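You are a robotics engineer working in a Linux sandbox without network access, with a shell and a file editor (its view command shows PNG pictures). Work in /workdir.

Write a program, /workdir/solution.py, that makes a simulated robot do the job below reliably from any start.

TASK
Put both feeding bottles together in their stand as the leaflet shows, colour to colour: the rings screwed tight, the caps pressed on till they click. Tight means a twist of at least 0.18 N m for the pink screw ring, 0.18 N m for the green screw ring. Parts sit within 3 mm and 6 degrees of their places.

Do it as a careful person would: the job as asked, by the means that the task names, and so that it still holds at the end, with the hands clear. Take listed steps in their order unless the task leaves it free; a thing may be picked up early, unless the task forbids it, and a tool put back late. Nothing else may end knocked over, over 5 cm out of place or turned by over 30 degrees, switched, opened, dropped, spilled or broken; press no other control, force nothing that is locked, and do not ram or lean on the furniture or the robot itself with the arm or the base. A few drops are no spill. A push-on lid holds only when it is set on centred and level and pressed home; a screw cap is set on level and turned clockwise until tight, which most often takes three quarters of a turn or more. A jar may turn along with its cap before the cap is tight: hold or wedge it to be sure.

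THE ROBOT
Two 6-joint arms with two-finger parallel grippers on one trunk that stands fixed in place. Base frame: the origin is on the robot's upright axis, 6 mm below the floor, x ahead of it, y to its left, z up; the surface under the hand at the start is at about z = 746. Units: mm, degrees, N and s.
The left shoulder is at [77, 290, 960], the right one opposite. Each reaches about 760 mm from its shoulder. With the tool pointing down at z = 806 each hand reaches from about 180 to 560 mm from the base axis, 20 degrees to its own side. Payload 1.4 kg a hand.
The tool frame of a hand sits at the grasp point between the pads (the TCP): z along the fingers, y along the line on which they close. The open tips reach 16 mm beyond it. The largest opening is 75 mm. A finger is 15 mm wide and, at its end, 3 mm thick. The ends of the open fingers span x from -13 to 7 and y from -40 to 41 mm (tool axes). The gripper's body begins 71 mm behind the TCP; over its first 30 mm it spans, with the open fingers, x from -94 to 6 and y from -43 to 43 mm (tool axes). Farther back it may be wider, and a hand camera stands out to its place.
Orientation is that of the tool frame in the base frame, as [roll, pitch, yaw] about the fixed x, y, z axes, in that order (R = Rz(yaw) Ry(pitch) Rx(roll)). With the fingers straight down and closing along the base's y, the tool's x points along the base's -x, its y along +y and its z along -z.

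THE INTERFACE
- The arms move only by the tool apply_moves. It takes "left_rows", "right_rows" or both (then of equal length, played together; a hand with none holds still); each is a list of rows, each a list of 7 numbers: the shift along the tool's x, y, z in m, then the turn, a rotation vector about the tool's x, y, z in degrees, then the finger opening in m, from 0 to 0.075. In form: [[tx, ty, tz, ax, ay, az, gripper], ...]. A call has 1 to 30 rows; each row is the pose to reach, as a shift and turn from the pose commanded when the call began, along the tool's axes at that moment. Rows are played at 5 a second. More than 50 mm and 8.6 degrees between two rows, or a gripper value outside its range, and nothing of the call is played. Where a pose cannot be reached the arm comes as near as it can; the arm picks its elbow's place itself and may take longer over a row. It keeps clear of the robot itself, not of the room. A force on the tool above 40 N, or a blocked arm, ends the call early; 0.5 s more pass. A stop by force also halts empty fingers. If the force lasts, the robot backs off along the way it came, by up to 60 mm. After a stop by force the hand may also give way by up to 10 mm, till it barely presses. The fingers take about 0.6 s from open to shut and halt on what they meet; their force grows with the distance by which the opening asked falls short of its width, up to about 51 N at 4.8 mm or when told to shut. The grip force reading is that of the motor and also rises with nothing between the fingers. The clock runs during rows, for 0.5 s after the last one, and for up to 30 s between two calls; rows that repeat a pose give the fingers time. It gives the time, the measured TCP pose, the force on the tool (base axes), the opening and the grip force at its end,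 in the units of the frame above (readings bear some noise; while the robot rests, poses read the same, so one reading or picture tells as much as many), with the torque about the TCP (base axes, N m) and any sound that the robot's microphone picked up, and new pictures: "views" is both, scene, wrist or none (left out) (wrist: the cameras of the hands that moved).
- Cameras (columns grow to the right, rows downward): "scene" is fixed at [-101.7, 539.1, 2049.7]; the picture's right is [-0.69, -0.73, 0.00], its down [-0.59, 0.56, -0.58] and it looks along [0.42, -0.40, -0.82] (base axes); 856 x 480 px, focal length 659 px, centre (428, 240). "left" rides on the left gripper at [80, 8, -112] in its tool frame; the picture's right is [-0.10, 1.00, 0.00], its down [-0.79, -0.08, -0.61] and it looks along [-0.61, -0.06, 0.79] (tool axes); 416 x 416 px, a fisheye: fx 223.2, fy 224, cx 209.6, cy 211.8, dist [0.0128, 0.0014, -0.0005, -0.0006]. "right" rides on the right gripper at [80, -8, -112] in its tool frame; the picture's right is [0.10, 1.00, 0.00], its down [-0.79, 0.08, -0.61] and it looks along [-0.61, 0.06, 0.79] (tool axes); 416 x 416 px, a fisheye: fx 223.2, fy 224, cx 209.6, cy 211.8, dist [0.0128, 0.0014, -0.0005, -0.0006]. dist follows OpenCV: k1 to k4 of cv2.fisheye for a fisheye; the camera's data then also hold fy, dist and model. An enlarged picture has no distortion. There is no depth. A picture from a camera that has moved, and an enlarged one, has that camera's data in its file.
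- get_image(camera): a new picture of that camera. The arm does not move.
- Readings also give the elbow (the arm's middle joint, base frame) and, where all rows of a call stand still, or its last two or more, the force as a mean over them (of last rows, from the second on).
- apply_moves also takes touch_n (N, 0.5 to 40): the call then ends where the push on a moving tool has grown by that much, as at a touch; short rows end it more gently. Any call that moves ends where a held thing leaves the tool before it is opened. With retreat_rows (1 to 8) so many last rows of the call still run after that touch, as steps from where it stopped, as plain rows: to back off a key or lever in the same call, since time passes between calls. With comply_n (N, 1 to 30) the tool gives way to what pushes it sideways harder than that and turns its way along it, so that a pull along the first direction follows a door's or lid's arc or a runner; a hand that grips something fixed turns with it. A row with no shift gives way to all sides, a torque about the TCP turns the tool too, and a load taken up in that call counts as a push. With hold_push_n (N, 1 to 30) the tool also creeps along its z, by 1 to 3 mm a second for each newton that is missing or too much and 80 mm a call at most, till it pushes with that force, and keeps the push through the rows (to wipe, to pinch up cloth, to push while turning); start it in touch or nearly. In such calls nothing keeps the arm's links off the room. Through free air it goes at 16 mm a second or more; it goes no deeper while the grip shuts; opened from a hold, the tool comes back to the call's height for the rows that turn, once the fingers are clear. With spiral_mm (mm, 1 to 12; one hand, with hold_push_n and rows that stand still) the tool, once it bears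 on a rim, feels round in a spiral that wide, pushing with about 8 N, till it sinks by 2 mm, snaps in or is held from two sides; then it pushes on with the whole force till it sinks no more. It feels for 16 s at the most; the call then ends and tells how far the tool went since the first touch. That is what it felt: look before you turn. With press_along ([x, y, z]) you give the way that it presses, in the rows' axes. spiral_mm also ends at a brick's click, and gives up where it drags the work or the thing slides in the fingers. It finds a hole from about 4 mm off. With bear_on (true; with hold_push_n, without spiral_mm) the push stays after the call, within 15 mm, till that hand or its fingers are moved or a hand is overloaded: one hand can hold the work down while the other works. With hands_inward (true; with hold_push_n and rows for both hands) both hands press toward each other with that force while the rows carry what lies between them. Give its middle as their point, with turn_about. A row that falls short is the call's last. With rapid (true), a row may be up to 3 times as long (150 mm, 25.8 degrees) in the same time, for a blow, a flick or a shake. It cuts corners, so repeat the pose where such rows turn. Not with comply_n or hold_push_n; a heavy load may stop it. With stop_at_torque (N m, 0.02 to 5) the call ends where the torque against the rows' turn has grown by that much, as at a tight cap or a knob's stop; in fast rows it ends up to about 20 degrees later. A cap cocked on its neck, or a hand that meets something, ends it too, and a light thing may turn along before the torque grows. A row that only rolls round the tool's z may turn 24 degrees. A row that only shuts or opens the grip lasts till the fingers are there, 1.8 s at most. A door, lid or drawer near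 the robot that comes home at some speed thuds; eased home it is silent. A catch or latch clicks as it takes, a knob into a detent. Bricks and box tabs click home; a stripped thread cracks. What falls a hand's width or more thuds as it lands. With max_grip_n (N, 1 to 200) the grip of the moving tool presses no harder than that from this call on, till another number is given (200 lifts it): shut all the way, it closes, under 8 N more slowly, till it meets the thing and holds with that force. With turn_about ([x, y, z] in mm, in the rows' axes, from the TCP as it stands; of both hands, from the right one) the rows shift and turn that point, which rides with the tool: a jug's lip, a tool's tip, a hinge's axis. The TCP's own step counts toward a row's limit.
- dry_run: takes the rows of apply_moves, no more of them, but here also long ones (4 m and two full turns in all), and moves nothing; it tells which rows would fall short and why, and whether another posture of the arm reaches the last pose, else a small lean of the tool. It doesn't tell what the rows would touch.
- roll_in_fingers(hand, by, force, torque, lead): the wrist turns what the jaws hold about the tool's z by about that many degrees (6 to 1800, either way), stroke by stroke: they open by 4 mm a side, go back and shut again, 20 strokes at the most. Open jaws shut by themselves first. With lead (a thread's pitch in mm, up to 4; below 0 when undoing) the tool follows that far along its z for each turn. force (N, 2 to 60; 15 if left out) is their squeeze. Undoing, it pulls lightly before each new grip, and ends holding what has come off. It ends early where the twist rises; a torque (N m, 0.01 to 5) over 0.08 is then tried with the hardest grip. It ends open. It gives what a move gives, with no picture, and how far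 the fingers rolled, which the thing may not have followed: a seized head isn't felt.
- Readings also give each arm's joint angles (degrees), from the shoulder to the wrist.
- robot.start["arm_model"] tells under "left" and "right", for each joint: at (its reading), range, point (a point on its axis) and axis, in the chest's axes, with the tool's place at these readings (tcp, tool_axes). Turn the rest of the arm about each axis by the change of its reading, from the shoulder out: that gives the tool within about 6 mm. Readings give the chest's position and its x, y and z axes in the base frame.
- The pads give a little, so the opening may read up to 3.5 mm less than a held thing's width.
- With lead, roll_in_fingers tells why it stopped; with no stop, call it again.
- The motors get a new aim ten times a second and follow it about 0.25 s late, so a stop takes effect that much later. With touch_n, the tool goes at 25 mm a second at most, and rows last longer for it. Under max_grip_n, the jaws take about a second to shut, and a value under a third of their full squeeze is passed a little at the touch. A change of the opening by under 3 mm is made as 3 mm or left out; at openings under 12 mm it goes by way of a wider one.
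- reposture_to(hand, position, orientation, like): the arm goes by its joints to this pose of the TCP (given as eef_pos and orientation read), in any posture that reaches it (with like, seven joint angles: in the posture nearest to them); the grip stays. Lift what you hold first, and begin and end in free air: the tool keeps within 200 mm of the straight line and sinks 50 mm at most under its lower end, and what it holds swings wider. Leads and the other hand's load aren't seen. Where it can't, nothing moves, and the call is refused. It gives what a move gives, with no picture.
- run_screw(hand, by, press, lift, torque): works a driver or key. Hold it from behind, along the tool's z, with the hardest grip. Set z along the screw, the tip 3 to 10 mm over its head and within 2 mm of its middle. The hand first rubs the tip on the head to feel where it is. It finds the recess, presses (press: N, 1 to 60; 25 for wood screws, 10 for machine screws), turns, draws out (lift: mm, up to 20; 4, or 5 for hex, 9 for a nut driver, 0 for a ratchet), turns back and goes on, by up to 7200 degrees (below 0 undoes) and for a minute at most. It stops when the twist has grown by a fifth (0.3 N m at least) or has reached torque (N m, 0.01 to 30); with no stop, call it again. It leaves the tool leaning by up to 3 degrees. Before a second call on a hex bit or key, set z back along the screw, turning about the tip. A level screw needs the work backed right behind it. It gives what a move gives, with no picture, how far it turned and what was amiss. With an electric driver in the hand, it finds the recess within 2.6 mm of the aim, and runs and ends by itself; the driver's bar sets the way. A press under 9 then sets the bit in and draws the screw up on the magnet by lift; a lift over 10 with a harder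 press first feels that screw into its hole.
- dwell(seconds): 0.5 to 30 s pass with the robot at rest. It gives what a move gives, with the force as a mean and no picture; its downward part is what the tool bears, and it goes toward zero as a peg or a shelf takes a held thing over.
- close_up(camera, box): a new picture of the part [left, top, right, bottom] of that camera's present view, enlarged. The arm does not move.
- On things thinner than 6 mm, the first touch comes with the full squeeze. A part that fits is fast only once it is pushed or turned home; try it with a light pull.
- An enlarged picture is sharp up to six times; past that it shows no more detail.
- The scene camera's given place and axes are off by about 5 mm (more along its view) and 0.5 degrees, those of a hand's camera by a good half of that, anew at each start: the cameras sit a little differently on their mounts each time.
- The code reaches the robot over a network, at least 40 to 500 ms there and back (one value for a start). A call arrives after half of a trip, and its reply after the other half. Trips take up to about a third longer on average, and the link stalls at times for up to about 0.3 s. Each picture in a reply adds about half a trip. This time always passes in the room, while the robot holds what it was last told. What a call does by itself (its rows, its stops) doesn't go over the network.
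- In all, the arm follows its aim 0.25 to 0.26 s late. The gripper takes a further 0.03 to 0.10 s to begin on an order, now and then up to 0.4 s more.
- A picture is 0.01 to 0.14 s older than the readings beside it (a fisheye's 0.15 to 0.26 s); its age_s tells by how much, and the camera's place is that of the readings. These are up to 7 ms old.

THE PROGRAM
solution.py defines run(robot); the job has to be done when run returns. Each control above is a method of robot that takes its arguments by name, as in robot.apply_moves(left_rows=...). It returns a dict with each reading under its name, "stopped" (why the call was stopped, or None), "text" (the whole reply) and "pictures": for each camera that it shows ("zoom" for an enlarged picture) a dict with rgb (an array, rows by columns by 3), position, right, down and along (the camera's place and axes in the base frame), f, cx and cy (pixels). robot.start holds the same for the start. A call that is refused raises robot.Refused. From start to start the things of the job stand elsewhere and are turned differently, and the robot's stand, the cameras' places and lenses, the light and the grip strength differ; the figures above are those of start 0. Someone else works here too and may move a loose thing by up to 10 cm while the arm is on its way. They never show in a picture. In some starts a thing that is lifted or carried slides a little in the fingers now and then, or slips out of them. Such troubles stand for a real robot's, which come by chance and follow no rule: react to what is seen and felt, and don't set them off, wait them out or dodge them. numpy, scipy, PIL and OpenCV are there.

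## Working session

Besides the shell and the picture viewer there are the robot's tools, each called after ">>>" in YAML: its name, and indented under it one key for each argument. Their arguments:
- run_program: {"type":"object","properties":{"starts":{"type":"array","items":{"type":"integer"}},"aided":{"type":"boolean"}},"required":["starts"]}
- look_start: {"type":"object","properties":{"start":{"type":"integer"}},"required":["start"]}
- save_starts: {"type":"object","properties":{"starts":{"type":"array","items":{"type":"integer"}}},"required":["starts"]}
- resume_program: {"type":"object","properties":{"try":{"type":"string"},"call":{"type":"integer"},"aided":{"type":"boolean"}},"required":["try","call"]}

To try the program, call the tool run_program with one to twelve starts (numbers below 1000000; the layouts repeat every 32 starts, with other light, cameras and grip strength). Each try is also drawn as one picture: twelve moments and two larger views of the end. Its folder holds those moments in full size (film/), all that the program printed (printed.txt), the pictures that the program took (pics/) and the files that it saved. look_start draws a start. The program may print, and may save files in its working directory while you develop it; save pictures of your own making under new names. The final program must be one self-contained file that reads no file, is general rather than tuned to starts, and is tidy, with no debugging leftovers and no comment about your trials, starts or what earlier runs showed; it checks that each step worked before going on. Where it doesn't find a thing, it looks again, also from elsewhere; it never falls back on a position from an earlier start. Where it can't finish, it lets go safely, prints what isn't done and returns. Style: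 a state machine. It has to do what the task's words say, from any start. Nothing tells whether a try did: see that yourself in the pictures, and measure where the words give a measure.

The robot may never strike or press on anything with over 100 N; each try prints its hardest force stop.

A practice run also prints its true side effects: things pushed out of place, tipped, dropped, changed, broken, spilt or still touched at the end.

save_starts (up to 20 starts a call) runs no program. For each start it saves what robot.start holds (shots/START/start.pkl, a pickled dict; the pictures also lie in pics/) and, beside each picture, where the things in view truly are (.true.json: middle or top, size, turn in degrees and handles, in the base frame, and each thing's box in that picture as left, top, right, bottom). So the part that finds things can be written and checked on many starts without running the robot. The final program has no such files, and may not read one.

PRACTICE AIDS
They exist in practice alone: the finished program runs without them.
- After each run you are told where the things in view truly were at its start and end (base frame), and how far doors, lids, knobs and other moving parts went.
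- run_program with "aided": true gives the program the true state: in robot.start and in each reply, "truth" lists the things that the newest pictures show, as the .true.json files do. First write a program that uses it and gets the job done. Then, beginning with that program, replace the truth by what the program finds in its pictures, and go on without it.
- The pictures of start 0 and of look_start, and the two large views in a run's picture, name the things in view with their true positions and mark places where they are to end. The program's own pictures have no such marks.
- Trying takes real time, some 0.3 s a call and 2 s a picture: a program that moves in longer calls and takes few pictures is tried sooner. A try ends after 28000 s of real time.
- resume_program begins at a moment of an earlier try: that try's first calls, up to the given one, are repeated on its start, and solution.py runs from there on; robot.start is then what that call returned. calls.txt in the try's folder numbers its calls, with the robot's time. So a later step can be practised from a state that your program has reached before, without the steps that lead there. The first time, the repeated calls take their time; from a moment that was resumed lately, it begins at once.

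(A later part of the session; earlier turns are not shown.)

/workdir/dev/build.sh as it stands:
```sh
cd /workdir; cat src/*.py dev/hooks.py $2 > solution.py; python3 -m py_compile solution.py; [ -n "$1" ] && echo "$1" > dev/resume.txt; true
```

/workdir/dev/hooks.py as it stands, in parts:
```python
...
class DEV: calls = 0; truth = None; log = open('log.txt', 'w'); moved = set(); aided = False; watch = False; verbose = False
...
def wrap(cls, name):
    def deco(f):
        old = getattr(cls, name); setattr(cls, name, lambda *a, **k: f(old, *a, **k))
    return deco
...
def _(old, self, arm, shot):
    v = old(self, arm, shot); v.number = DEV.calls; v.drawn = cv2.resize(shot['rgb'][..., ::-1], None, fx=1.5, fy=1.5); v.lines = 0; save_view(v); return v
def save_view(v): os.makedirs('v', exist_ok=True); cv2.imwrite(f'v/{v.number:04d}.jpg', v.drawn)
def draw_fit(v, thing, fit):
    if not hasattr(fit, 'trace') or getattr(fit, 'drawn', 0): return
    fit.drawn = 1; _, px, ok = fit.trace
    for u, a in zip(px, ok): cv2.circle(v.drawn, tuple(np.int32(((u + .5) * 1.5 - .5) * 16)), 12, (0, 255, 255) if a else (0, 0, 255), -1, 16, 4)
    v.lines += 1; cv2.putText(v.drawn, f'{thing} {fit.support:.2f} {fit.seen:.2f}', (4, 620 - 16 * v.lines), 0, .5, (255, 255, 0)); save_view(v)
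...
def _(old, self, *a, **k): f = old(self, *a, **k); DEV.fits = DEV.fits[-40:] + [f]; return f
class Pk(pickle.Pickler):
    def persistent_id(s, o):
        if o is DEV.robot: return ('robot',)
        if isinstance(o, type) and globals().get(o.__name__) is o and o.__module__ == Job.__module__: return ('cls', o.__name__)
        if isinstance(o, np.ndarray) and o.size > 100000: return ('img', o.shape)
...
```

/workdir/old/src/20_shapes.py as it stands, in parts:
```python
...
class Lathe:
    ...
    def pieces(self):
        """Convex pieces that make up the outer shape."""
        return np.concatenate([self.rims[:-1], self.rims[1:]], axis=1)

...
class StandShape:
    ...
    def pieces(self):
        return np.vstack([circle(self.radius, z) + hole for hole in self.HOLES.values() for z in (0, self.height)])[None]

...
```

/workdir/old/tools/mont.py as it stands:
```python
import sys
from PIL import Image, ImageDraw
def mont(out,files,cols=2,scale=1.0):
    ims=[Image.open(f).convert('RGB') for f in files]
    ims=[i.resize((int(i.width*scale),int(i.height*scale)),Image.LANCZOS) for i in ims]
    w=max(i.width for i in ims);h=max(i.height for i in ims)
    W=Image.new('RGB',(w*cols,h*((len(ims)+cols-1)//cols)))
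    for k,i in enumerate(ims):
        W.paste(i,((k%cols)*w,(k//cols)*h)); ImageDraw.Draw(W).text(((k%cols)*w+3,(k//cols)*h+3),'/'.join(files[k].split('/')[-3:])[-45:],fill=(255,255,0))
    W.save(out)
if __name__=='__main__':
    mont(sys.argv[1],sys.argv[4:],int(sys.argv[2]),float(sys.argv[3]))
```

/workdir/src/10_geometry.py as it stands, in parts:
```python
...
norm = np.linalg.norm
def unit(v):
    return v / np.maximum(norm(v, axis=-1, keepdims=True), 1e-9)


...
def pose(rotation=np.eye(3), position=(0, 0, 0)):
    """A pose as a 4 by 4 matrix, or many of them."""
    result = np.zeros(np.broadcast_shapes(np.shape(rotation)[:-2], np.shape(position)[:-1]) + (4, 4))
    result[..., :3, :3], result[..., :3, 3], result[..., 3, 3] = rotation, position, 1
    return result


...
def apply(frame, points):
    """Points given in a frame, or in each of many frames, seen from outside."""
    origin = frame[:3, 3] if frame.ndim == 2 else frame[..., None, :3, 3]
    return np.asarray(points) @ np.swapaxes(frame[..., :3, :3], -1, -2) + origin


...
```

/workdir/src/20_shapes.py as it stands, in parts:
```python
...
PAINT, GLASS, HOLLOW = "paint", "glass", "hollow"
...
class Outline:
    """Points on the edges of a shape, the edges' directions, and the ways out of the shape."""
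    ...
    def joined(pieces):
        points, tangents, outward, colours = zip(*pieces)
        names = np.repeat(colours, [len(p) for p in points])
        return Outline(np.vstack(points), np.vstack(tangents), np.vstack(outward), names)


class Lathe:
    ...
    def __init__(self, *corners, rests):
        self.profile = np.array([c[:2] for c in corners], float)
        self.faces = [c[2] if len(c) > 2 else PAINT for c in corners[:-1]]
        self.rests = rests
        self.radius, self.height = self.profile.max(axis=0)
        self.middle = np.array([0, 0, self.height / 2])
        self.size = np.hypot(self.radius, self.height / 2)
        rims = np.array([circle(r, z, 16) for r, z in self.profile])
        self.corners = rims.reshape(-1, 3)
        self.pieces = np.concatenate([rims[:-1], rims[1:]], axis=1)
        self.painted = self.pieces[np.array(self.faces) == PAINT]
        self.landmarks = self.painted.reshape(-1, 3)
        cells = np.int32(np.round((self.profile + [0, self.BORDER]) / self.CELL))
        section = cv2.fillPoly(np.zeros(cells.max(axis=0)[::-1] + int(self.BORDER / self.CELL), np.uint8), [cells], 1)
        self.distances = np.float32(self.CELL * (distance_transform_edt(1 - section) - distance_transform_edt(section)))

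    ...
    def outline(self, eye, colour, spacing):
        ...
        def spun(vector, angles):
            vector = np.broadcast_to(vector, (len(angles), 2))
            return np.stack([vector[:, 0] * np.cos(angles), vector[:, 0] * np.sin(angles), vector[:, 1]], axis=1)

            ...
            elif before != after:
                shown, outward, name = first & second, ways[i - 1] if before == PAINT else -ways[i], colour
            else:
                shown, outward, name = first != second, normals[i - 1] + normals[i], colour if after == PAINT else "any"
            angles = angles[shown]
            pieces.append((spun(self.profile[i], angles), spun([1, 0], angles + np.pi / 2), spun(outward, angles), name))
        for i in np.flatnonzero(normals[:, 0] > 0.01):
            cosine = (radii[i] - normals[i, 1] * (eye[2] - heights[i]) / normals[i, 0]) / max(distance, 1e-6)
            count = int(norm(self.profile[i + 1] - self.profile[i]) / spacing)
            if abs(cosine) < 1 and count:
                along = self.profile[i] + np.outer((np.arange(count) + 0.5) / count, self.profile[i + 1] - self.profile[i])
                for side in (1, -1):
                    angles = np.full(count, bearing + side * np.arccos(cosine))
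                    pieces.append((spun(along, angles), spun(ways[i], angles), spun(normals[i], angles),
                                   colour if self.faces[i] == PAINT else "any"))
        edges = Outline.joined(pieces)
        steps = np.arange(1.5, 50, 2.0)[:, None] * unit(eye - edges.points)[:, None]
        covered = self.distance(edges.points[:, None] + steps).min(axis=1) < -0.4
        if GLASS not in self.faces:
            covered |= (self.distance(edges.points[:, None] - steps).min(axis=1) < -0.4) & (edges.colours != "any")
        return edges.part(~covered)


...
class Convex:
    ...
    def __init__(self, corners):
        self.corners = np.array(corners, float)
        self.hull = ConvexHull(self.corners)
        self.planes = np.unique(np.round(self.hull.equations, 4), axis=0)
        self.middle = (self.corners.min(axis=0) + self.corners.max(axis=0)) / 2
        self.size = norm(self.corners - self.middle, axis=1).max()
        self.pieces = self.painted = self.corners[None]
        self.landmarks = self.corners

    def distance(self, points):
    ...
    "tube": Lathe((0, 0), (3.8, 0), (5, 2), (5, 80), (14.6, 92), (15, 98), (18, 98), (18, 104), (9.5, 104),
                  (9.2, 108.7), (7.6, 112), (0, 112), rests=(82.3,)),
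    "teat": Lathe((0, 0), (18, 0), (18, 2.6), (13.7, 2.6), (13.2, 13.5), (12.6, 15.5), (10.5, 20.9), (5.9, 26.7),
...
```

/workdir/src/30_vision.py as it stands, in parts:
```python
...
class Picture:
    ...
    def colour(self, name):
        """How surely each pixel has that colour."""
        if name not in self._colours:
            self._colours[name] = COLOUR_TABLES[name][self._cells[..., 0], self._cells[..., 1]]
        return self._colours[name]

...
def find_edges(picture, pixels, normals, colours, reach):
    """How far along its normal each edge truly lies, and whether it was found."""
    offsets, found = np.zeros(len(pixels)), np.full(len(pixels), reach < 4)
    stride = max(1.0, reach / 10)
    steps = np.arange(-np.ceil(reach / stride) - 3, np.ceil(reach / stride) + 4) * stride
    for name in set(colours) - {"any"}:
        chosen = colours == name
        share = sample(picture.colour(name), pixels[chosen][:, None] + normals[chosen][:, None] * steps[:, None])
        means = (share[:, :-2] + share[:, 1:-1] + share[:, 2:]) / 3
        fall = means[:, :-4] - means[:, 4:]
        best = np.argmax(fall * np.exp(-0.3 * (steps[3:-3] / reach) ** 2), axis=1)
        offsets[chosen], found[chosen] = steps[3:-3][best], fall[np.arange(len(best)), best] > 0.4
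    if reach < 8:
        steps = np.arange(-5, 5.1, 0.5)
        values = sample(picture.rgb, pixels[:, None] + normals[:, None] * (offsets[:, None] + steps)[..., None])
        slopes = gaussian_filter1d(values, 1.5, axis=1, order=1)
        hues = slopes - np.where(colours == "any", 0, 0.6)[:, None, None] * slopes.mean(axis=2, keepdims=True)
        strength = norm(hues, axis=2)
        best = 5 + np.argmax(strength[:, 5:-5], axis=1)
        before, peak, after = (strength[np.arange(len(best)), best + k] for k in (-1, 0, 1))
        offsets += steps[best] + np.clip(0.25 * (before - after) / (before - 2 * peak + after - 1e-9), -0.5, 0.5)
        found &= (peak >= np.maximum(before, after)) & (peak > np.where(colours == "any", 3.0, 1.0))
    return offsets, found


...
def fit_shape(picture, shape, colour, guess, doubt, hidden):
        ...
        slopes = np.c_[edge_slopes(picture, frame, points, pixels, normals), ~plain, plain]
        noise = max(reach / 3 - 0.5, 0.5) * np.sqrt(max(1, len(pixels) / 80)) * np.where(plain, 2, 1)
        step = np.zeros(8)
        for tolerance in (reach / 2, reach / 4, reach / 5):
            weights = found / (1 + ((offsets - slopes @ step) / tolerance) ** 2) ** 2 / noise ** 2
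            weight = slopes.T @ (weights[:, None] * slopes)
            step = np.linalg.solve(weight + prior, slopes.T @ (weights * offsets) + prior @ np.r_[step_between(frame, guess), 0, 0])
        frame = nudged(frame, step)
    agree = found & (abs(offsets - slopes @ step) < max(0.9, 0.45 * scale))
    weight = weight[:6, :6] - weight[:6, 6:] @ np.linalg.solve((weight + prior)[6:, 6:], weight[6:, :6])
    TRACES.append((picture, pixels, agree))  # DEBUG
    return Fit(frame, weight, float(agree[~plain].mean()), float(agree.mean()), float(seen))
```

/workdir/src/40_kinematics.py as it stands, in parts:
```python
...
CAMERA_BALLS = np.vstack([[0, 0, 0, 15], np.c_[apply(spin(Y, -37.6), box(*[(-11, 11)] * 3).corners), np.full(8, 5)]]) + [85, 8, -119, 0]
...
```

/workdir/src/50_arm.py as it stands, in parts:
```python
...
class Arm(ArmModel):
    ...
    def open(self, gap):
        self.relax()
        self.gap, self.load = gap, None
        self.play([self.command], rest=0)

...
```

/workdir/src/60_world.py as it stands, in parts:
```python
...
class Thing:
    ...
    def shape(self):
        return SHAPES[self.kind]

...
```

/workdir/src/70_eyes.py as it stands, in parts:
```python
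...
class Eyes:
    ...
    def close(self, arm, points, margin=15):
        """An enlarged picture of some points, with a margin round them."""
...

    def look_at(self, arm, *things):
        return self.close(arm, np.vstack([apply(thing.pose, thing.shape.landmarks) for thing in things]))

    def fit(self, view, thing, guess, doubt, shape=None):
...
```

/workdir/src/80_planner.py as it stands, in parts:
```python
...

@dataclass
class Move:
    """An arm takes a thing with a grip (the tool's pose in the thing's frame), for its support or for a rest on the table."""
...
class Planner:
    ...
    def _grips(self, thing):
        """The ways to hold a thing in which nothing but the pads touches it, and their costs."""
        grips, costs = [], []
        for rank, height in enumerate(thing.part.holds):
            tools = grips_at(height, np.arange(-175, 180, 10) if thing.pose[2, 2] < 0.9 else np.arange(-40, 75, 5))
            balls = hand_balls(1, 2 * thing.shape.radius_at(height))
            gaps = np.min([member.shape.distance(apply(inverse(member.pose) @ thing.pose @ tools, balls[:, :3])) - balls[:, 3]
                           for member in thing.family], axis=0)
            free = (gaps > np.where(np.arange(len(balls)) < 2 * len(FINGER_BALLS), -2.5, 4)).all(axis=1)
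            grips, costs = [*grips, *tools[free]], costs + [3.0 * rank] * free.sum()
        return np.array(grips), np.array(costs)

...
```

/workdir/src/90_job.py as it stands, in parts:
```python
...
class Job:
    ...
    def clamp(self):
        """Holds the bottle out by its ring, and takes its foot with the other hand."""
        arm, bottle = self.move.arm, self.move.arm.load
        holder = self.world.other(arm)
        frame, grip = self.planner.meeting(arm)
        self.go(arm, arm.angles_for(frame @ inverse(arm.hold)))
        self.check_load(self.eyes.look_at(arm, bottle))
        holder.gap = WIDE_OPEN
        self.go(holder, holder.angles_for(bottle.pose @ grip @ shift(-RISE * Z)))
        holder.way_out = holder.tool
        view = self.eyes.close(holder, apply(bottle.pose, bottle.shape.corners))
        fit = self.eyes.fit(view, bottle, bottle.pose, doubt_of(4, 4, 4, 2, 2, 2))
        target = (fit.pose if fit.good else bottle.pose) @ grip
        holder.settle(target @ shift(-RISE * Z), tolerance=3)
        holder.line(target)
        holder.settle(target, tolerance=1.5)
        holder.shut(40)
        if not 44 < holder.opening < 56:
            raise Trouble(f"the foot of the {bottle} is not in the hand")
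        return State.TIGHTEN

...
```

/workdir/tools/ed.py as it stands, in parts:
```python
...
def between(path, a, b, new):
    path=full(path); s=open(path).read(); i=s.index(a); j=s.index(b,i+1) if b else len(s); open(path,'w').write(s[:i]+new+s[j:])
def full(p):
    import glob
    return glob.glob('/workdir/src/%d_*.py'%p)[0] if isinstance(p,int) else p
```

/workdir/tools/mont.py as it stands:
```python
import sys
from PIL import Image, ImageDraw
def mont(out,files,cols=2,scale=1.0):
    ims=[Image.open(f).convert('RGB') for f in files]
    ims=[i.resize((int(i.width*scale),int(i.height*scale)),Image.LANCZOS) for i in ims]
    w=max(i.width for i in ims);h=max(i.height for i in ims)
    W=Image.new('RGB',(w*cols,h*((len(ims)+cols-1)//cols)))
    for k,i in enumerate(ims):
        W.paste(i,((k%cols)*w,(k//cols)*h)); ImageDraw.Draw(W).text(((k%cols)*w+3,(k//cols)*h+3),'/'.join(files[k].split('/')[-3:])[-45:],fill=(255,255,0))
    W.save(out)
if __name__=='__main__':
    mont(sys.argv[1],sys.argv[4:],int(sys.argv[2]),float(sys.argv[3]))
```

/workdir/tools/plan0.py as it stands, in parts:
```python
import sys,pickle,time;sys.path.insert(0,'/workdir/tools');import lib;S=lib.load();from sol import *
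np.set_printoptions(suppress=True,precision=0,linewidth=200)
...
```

View /workdir/view/a.png

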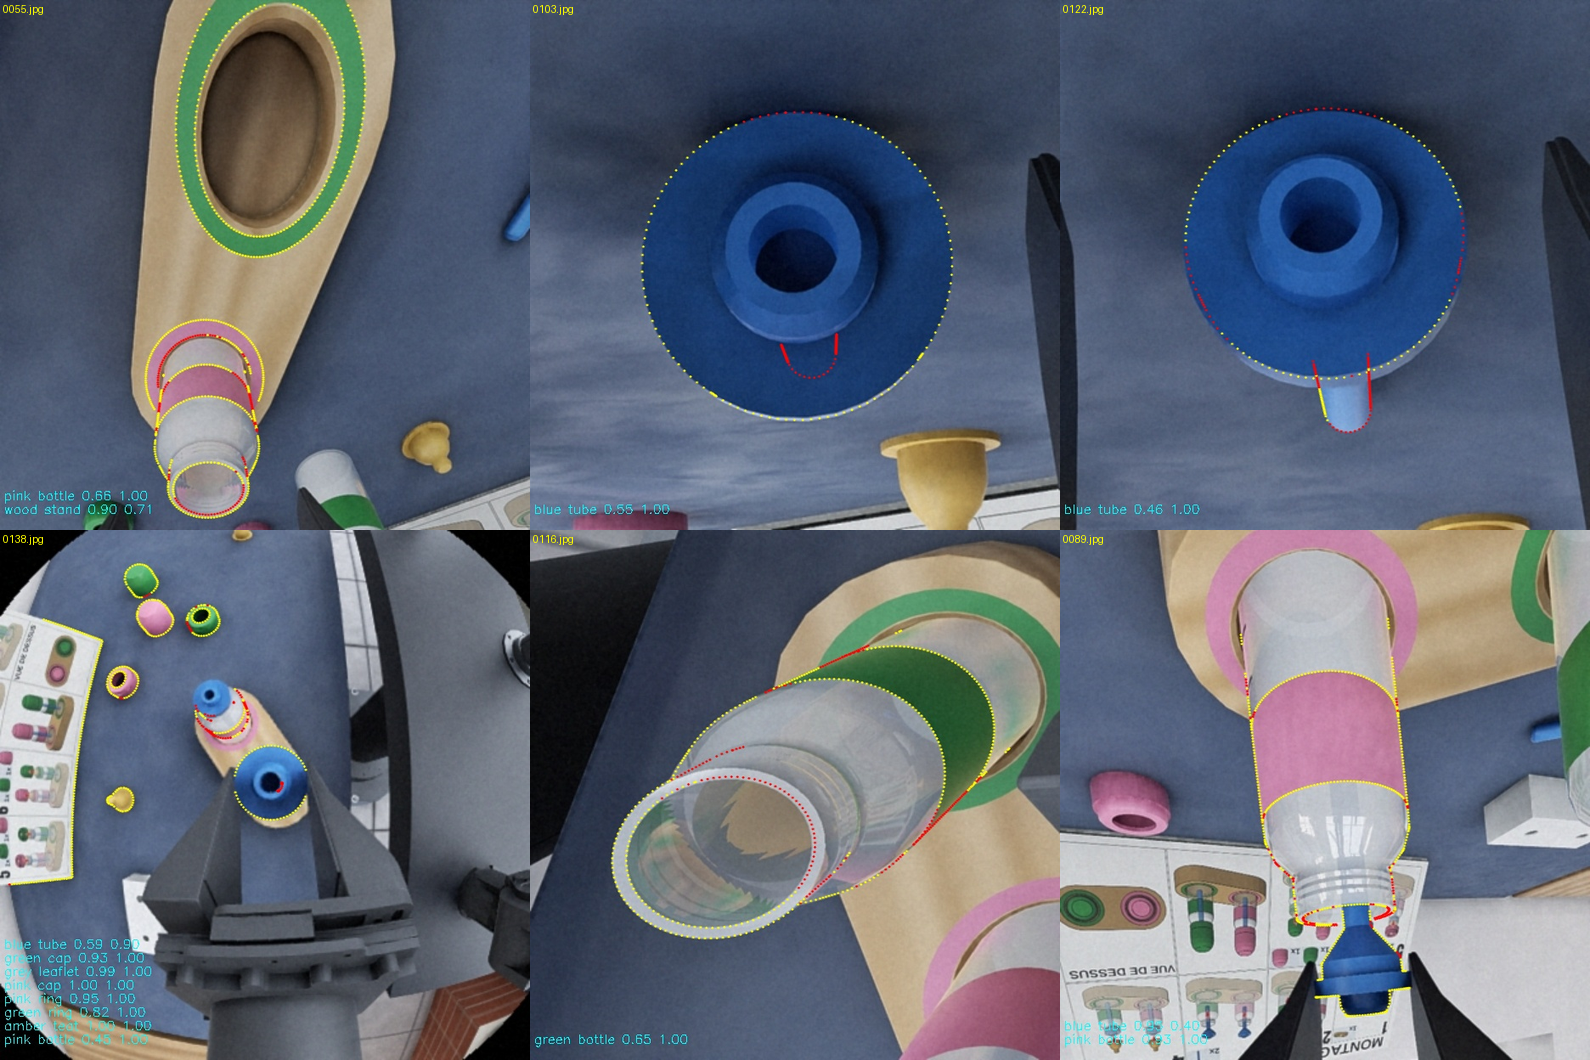

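```bash
cd /workdir && df -h . | tail -1; du -sh runs; tail -1 runs/025_start30/log.txt; sed -n '1,8p;30,40p' runs/025_start30/calls.txt | cut -c1-150; ls runs/025_start30/pics | sed -n '7,12p'; cat runs/025_start30/pics/*zoom.json | head -c 900; grep -v "cand\|FOUND" runs/025_start30/log.txt | awk '$1>140' | grep -v "settle\|line\|leaflet" | cut -c1-150 | head -50
```

```text
/dev/vda        252G  2.5G   79G   3% /
881M	runs
205 cpu 27.879009784
1 4.9 s apply_moves
2 8.0 s apply_moves
3 13.0 s apply_moves
4 13.3 s get_image
5 14.2 s close_up
6 15.2 s close_up
7 16.0 s close_up
8 16.8 s close_up
30 58.3 s apply_moves
31 58.6 s get_image
32 63.0 s apply_moves
33 71.9 s apply_moves
34 73.0 s apply_moves
35 73.3 s get_image
36 75.9 s apply_moves
37 76.2 s close_up
38 78.1 s apply_moves
39 79.8 s apply_moves
40 81.5 s apply_moves
005_left.json
005_left.png
007_zoom.json
007_zoom.png
008_zoom.json
008_zoom.png
{"position": [256.9, 239.9, 1113.0], "right": [0.4393, 0.8966, 0.0561], "down": [0.2584, -0.1858, 0.948], "along": [0.8604, -0.4019, -0.3134], "f": 879.0, "cx": 692.9, "cy": 673.4, "age_s": 0.171}{"position": [256.9, 239.9, 1113.0], "right": [0.4393, 0.8966, 0.0561], "down": [0.2584, -0.1858, 0.948], "along": [0.8604, -0.4019, -0.3133], "f": 955.8, "cx": 471.7, "cy": 752.4, "age_s": 0.191}{"position": [256.9, 239.9, 1113.0], "right": [0.4393, 0.8966, 0.0561], "down": [0.2584, -0.1858, 0.948], "along": [0.8604, -0.4019, -0.3133], "f": 238.0, "cx": 510.2, "cy": 510.2, "age_s": 0.174}{"position": [256.9, 239.9, 1113.0], "right": [0.4393, 0.8966, 0.0561], "down": [0.2584, -0.1858, 0.948], "along": [0.8604, -0.4019, -0.3133], "f": 687.9, "cx": 719.2, "cy": 710.2, "age_s": 0.184}{"position": [256.9, 239.9, 1113.0], "right": [0.4393, 0.8966, 0.0561], "down": [0.2584, -0.1858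, 0.948], "along": [143    in hand False blue tube 0.52 0.83 1 [0. 0. 0. 0. 0. 0.] err [-1.8  1.   0.3] tilt 82/82
143 PRINT carry: the blue tube is not in the hand as it should be
143 RECOVER
143 CARRY
145    in hand False blue tube 0.52 0.90 0 [0. 0. 0. 0. 0. 0.] err [-1.9  0.4  0.5] tilt 83/83
145 PRINT carry: the blue tube is not in the hand as it should be
145 RECOVER
145 CARRY
147    in hand False blue tube 0.57 0.85 1 [0. 0. 0. 0. 0. 0.] err [-2.3  0.7  0.6] tilt 83/83
147 PRINT carry: the blue tube is not in the hand as it should be
147 RECOVER
147 CARRY
149    in hand False blue tube 0.54 0.85 1 [0. 0. 0. 0. 0. 0.] err [-1.6  0.7  0.4] tilt 82/82
149 PRINT carry: the blue tube is not in the hand as it should be
149 RECOVER
149 CARRY
151    in hand True blue tube 0.98 0.77 1 [0.3 0.  0.9 0.1 2.  0.1] err [-1.2  0.4 -1.8] tilt 79/81
151 PLACE
155 RELEASE
157 CHECK
160    find_at False blue tube ['0.38 1.00', '0.38 1.00'] [0. 0. 0. 0. 0. 0.]
160 CHOOSE
160 SEARCH
166    saw r blue tube 0.98 0.84 s0 [ 328.7 -161.   752.8] err [-2.3 -0.   1.8] tilt 82/82
166    find_at True blue tube ['0.98 0.84', '0.99 0.83'] [-0.7 -1.4  3.   0.   0.   0.3]
166 CHOOSE
166 PICK left blue tube to green bottle cost 5 alpha -45 h 101 [-57.  42.  15. -94.  -5.  -5.] 
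172    miss blue tube 0.50 1.00
172    LOST blue tube
172 PRINT pick: the blue tube is not between the fingers
172 RECOVER
173 CHOOSE
173 SEARCH
178    saw r blue tube 0.91 0.41 s0 [ 328.9 -161.3  752.6] err [-2.1 -0.3  1.6] tilt 82/82
178    find_at True blue tube ['0.91 0.41', '0.92 0.41'] [-0.4 -1.3  1.4  0.1  0.1  0.3]
178 CHOOSE
178 PICK left blue tube to green bottle cost 4 alpha -55 h 101 [-57.  47.   1. -75.  -3.  -6.] 
185    miss blue tube 0.39 1.00
185    LOST blue tube
185 PRINT pick: the blue tube is not between the fingers
185 RECOVER
186 CHOOSE
186 SEARCH
191    saw r blue tube 0.96 1.00 s0 [ 329.3 -161.6  751. ] err [-1.7 -0.6 -0. ] tilt 82/82
191 CHOOSE
191 PICK left blue tube to green bottle cost 9 alpha -35 h 101 [ -56.   41.   27. -115.   -6.   -5.] 
198    miss blue tube 0.59 1.00
198    LOST blue tube
198 PRINT pick: the blue tube is not between the fingers
198 FINISH
```

```bash
cd /workdir && python3 - <<'EOF'
import sys;sys.path.insert(0,'/workdir/tools');from ed import *
between(20,'''            count = int(norm(self.profile[i + 1] - self.profile[i]) / spacing)''','''        covered = self.distance''','''            for angle in bearing + np.arccos(cosine) * np.array([1, -1]) if abs(cosine) < 1 else ():
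                start, end = spun(self.profile[i:i + 2], [angle, angle])
                count = int(norm(np.cross(end - start, unit(eye - start))) / spacing)
                along, angles = start + np.outer((np.arange(count) + 0.5) / count, end - start), np.full(count, angle)
                pieces.append((along, spun(ways[i], angles), spun(normals[i], angles), colour if self.faces[i] == PAINT else "any"))
        edges = Outline.joined(pieces)
        steps = np.arange(1.5, max(self.height, 50), 2.0)[:, None] * unit(eye - edges.points)[:, None]
''')
sub(20,'(7.6, 112), (0, 112), rests','(7.5, 112), (5.3, 112, HOLLOW), (5.3, 106, HOLLOW), (0, 106), rests')
sub(30,'''    """How far along its normal each edge truly lies, and whether it was found."""''','''    """How far along its normal each edge truly lies, and how surely it was found there."""''')
sub(30,'''        found &= (peak >= np.maximum(before, after)) & (peak > np.where(colours == "any", 3.0, 1.0))
''','''        found = (peak >= np.maximum(before, after)) * np.where(found, peak > 1, UNCOLOURED * (peak > 3))
''')
sub(30,'''np.full(len(pixels), reach < 4)''','''np.zeros(len(pixels), bool)''')
sub(30,'''    if reach < 8:
''','''    if reach < 4:
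        offsets *= found
''')
sub(30,'''@dataclass
class Fit:''','''# What an edge counts for that shows, but not by the part's colour.
UNCOLOURED = 0.7


@dataclass
class Fit:''')
between(30,'    agree = found &',None,'''    agree = found * (abs(offsets - slopes @ step) < max(0.9, 0.45 * scale))
    weight = weight[:6, :6] - weight[:6, 6:] @ np.linalg.solve((weight + prior)[6:, 6:], weight[6:, :6])
    TRACES.append((picture, pixels, agree))  # DEBUG
    return Fit(frame, weight, min(agree[~plain].mean(), 2 * (agree[~plain] == 1).mean()), (agree > 0).mean(), seen)


''')
sub(70,'''    def look_at(self, arm, *things):
        return self.close(arm, np.vstack([apply(thing.pose, thing.shape.landmarks) for thing in things]))
''','''    def look_at(self, arm, thing, support=None):
        """An enlarged picture of a thing and of what is near it of its support."""
        points = apply(thing.pose, thing.shape.corners)
        if support:
            more = apply(support.pose, support.shape.corners)
            points = np.vstack([points, more[norm(more - thing.pose[:3, 3], axis=1) < 90]])
        return self.close(arm, points)
''')
sub(20,'''        self.landmarks = self.painted.reshape(-1, 3)
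''','')
sub(20,'''        self.landmarks = self.corners
''','')
sub(90,'self.eyes.close(holder, apply(bottle.pose, bottle.shape.corners))','self.eyes.look_at(holder, bottle)')
sub(80,'''            grips, costs = [*grips, *tools[free]], costs + [3.0 * rank] * free.sum()
''','''            end_on = norm(apply(tools, CAMERA_BALLS[:1, :3])[:, 0, :2], axis=1) < 55
            grips, costs = [*grips, *tools[free]], [*costs, *(3 * rank + 2 * end_on[free])]
''')
f='/workdir/dev/hooks.py'
sub(f,"(0, 255, 255) if a else (0, 0, 255)","(0, 255, 255) if a == 1 else (255, 255, 0) if a else (0, 0, 255)")
sub(f,"v.lines = 0; save_view(v); return v","v.lines = 0; save_view(v); v.shot = {k: x for k, x in shot.items() if k != 'rgb'}; cv2.imwrite(f'v/{v.number:04d}.png', shot['rgb']); return v")
sub(f,"class Pk(",'''DEV.cases = open('cases.pkl', 'wb')
@wrap(Eyes, 'fit')
def _(old, self, view, thing, guess, doubt, shape=None):
    f = old(self, view, thing, guess, doubt, shape); w = self.world; fr = sys._getframe(); names = []
    while fr: names.append(fr.f_code.co_name); fr = fr.f_back
    pickle.dump(dict(n=view.number, shot=view.shot, place=view.place, tint=view.table_tint, i=w.things.index(thing), guess=guess, doubt=doubt, share=shape and shape.factors[1], why=[n for n in names if n not in ('_', '<lambda>', '<genexpr>')][:3],
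                     things=[(t.pose, t.state) for t in w.things], arms=[(a.base, a.angles, a.opening) for a in w.arms], fit=(f.pose, f.support, f.seen)), DEV.cases); DEV.cases.flush(); return f
class Pk(''')
EOF
bash dev/build.sh 025*/st/0097_CHOOSE
```

```text
(no output)
```

>>> resume_program:
  try: "025_start30"
  call: 97
  aided: true

```text
start 30: the program ran to its end; ended at 619 s after 183 calls; force stops 0; side effects: none; picture: runs/026_start30/film.png
truly, at the start (base frame, mm): beech bottle stand middle [332.0, 134.0, 756.0], turned 124.0 degrees; pink feeding bottle middle [320.0, -94.0, 801.0], turned -8.0 degrees; blue vent tube middle [254.0, 327.0, 751.0], turned 158.0 degrees; amber teat middle [355.0, -305.0, 758.0], turned 147.0 degrees; green feeding bottle middle [509.0, 107.0, 801.0], turned 26.0 degrees; blue vent tube middle [388.0, 302.0, 750.0], turned -140.0 degrees; amber teat middle [539.0, 187.0, 758.0], turned -138.0 degrees; pink screw ring middle [542.0, 1.0, 750.0], turned 170.0 degrees; pink teat cap middle [491.0, -104.0, 763.0], turned -71.0 degrees; green screw ring middle [411.0, -90.0, 750.0], turned -112.0 degrees; green teat cap middle [533.0, -201.0, 763.0], turned 117.0 degrees; white draining block middle [501.0, 364.0, 756.0], turned -91.0 degrees
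truly, at the end (base frame, mm): beech bottle stand middle [332.0, 134.0, 756.0], turned 124.0 degrees; pink feeding bottle middle [360.0, 91.0, 809.0], turned 17.0 degrees; blue vent tube middle [360.0, 90.0, 830.0], turned 80.0 degrees; amber teat middle [355.0, -305.0, 758.0], turned 147.0 degrees; green feeding bottle middle [302.0, 177.0, 809.0], turned -31.0 degrees; blue vent tube middle [301.0, 177.0, 830.0], turned -7.0 degrees; amber teat middle [360.0, 91.0, 898.0], turned -164.0 degrees; pink screw ring middle [542.0, 1.0, 750.0], turned 170.0 degrees; pink teat cap middle [491.0, -104.0, 763.0], turned -71.0 degrees; green screw ring middle [411.0, -90.0, 750.0], turned -112.0 degrees; green teat cap middle [533.0, -201.0, 763.0], turned 117.0 degrees; white draining block middle [501.0, 364.0, 756.0], turned -91.0 degrees
152 pick: the amber teat is not between the fingers
163 pick: the amber teat is not between the fingers
172 pick: the amber teat is not between the fingers
181 pick: the amber teat is not between the fingers
189 pick: the amber teat is not between the fingers
199 pick: the amber teat is not between the fingers
208 pick: the amber teat is not between the fingers
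219 pick: the amber teat is not between the fingers
232 pick: the amber teat is not between the fingers
245 pick: the amber teat is not between the fingers
256 pick: the amber teat is not between the fingers
264 pick: the amber teat is not between the fingers
274 pick: the amber teat is not between the fingers
280 Not done: the teat step of the green bottle, the ring step of the pink bottle, the ring step of the green bottle, the cap step of the pink bottle, the cap step of the green bottle
```

```bash
cd /workdir; cat > tools/lg.sh <<'EOF'
# lg.sh run from to [exclude]
grep -v "cand\|FOUND\|leaflet" /workdir/runs/$1*/log.txt | awk -v a=$2 -v b=$3 '$1>=a && $1<=b' | grep -v "${4:-zzzz}" | sed -E 's/ +/ /g; s/\[ /[/g' | cut -c1-200
EOF
cat > tools/sh.sh <<'EOF'
# sh.sh run scale n n n...
r=$(ls -d /workdir/runs/$1*); s=$2; shift; shift; rm -f /workdir/view/a.png; cd $r/v; python3 /workdir/tools/mont.py /workdir/view/a.png 3 $s $(for n in "$@"; do printf "%04d.jpg " $n; done)
EOF
bash tools/lg.sh 026 97 153;  bash tools/sh.sh 026 0.75 152 163 172
```

```text
97 CHOOSE
97 PICK left blue tube to green bottle cost 5 alpha -65 h 101 [8. 25. 39. -73. -14. -55.] 
99 settle [-1.6 -1.9 -2.3 -0.1 0.5 0.6] -> [-1.6 -1.9 -2.3 -0.1 0.5 0.6] 0
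100 line [-4.5 -1.4 -3.9 -0.2 1.1 0.2] F [1.9 -1.3 3.4]
101 saw l blue tube 0.82 1.00 s1 [386.9 302.9 751.1] err [-1.1 0.9 1.1] tilt 82/82
102 settle [-4.7 -1.8 -2.3 -0.3 1.1 0.2] -> [0.4 0.3 -0.3 0. -0.3 -0.4] 1
103 shut 35.1
103 LIFT
104 line [-0.5 0.3 -0.8 0. -0.2 0.1] F [-0.5 0.6 -5.2]
104 CARRY
107 miss green bottle 0.60 0.94
108 saw l green bottle 0.90 0.92 s0 [300.6 177.6 809.6] err [-1.4 0.6 0.6] tilt 0/0
108 in hand True blue tube 0.84 0.80 0 [0.9 -0.1 1.1 0.3 0.3 0.5] err [-0.7 0.1 2.5] tilt 1/1
108 PLACE
109 settle [0.2 -2.7 -2.2 0.1 -0.6 -0.6] -> [-0.5 -0.3 0.8 0.3 -0.3 0.1] 1
110 line [-2.8 -0.2 -1.1 -0.1 1.2 -0. ] F [0.8 -0.7 3.7]
111 saw l green bottle 0.83 0.85 s1 [300.7 177.5 809.8] err [-1.3 0.5 0.8] tilt 0/0
111 in hand True blue tube 0.79 0.51 0 [-0.6 -0.1 0. -0.2 -0.3 -0.4] err [-1.5 1. 1.8] tilt 2/1
113 settle [-2.7 0.2 0. 0.2 1.7 -0. ] -> [0.3 0.4 -0.4 -0. -0.2 0.1] 2
114 line [-3. -0.8 -0. -0.2 0.5 0.1] F [-0.4 1.4 5. ]
115 settle [-3. -0.8 -0. -0.2 0.5 0.1] -> [-0.7 -0.6 0.6 -0.1 0.3 0.5] 1
115 RELEASE
117 line [0.1 0.2 -0.2 0.1 -0.7 0.1] F [-0.1 1.3 -4.7]
117 CHECK
118 saw l green bottle 0.87 1.00 s0 [300.3 178.3 809.7] err [-1.7 1.3 0.7] tilt 0/0
118 saw l blue tube 1.00 0.75 s0 [299.4 179. 832. ] err [-1.6 2. 2. ] tilt 1/0
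118 find_at True blue tube ['1.00 0.75', '1.00 0.75'] [-0.8 -0.2 1.3 1. 0.2 -0.1]
118 CHOOSE
118 PICK left amber teat to pink bottle cost 2 alpha 20 h 13 [-13. 55. -13. -61. 1. 3.] 
120 settle [-2.9 -0.8 1.3 -0.4 0.5 0.3] -> [-2.9 -0.8 1.3 -0.4 0.5 0.3] 0
121 line [-1. -0.1 -0. -0. 0.5 0.1] F [1. -0.4 4. ]
122 saw l amber teat 0.90 1.00 s3 [537.8 187.6 758.8] err [-1.2 0.6 0.8] tilt 0/0
126 settle [-0.4 -0.8 2.2 -0.1 0.5 0.1] -> [0.2 -0.1 0.1 0.2 0. -0.1] 4
127 shut 20.7
127 LIFT
128 line [-1.8 0. -8.5 0.2 0.8 -0. ] F [-1. -0.3 -3.6]
128 CARRY
130 in hand True amber teat 0.96 0.72 1 [0.3 -0.5 1.2 0.4 1. -0.2] err [-0.4 -0.1 -0.5] tilt 1/0
130 PLACE
130 settle [-0. -0.6 -3. 0.4 1.2 0.1] -> [-0. -0.6 -3. 0.4 1.2 0.1] 0
131 line [-2.2 -0.1 -1.9 0.2 0.7 -0. ] F [6.9 -5. 1.3]
132 saw l pink bottle 0.81 1.00 s2 [358.7 90.9 809.6] err [-1.3 -0.1 0.6] tilt 0/0
132 in hand True amber teat 0.88 0.71 1 [-0.3 0.5 0.8 0.6 3. 1.6] err [-0.2 -1.3 -1.1] tilt 3/1
139 settle [-0.5 0.5 -0.4 2. 3.1 -1.6] -> [0.4 -0.1 -0.4 0.9 1.5 -0.5] 7
140 line [0.2 0. 2.3 -0.2 -0.2 -0.3] F [6. -2.8 2.2]
142 settle [0.2 0. 2.3 -0.2 -0.2 -0.3] -> [-0.1 -0.4 -0.3 -0.1 0.2 -0. ] 2
142 RELEASE
145 line [0.6 -0.8 -3.5 0. 0.1 -0. ] F [0.4 0.5 -3.9]
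145 CHECK
146 saw l pink bottle 0.76 1.00 s0 [358.7 90.1 809.6] err [-1.3 -0.9 0.6] tilt 0/0
146 saw l amber teat 0.96 1.00 s0 [357.9 90.6 899.8] err [-2.1 -0.4 1.8] tilt 1/0
146 find_at True amber teat ['0.96 1.00', '0.96 1.00'] [-0.5 0.2 1.1 -0.1 -0.2 0. ]
146 CHOOSE
146 PICK right amber teat to green bottle cost 3 alpha 30 h 13 [9. 23. 46. -75. -29. -78.] 
150 settle [-4.8 -0.4 -2.5 0.5 0.9 -0.4] -> [2. 1.3 2.2 0.5 -0.6 -0.1] 1
151 line [-2.2 0.6 -0.8 0.3 0.3 -0. ] F [0.3 0.3 4.1]
152 miss amber teat 0.54 1.00
152 LOST amber teat
152 PRINT pick: the amber teat is not between the fingers
152 RECOVER
153 line [1. 0.9 0. 0.3 -0.1 0.2] F [0.8 0.6 -5.2]
153 CHOOSE
153 SEARCH
```

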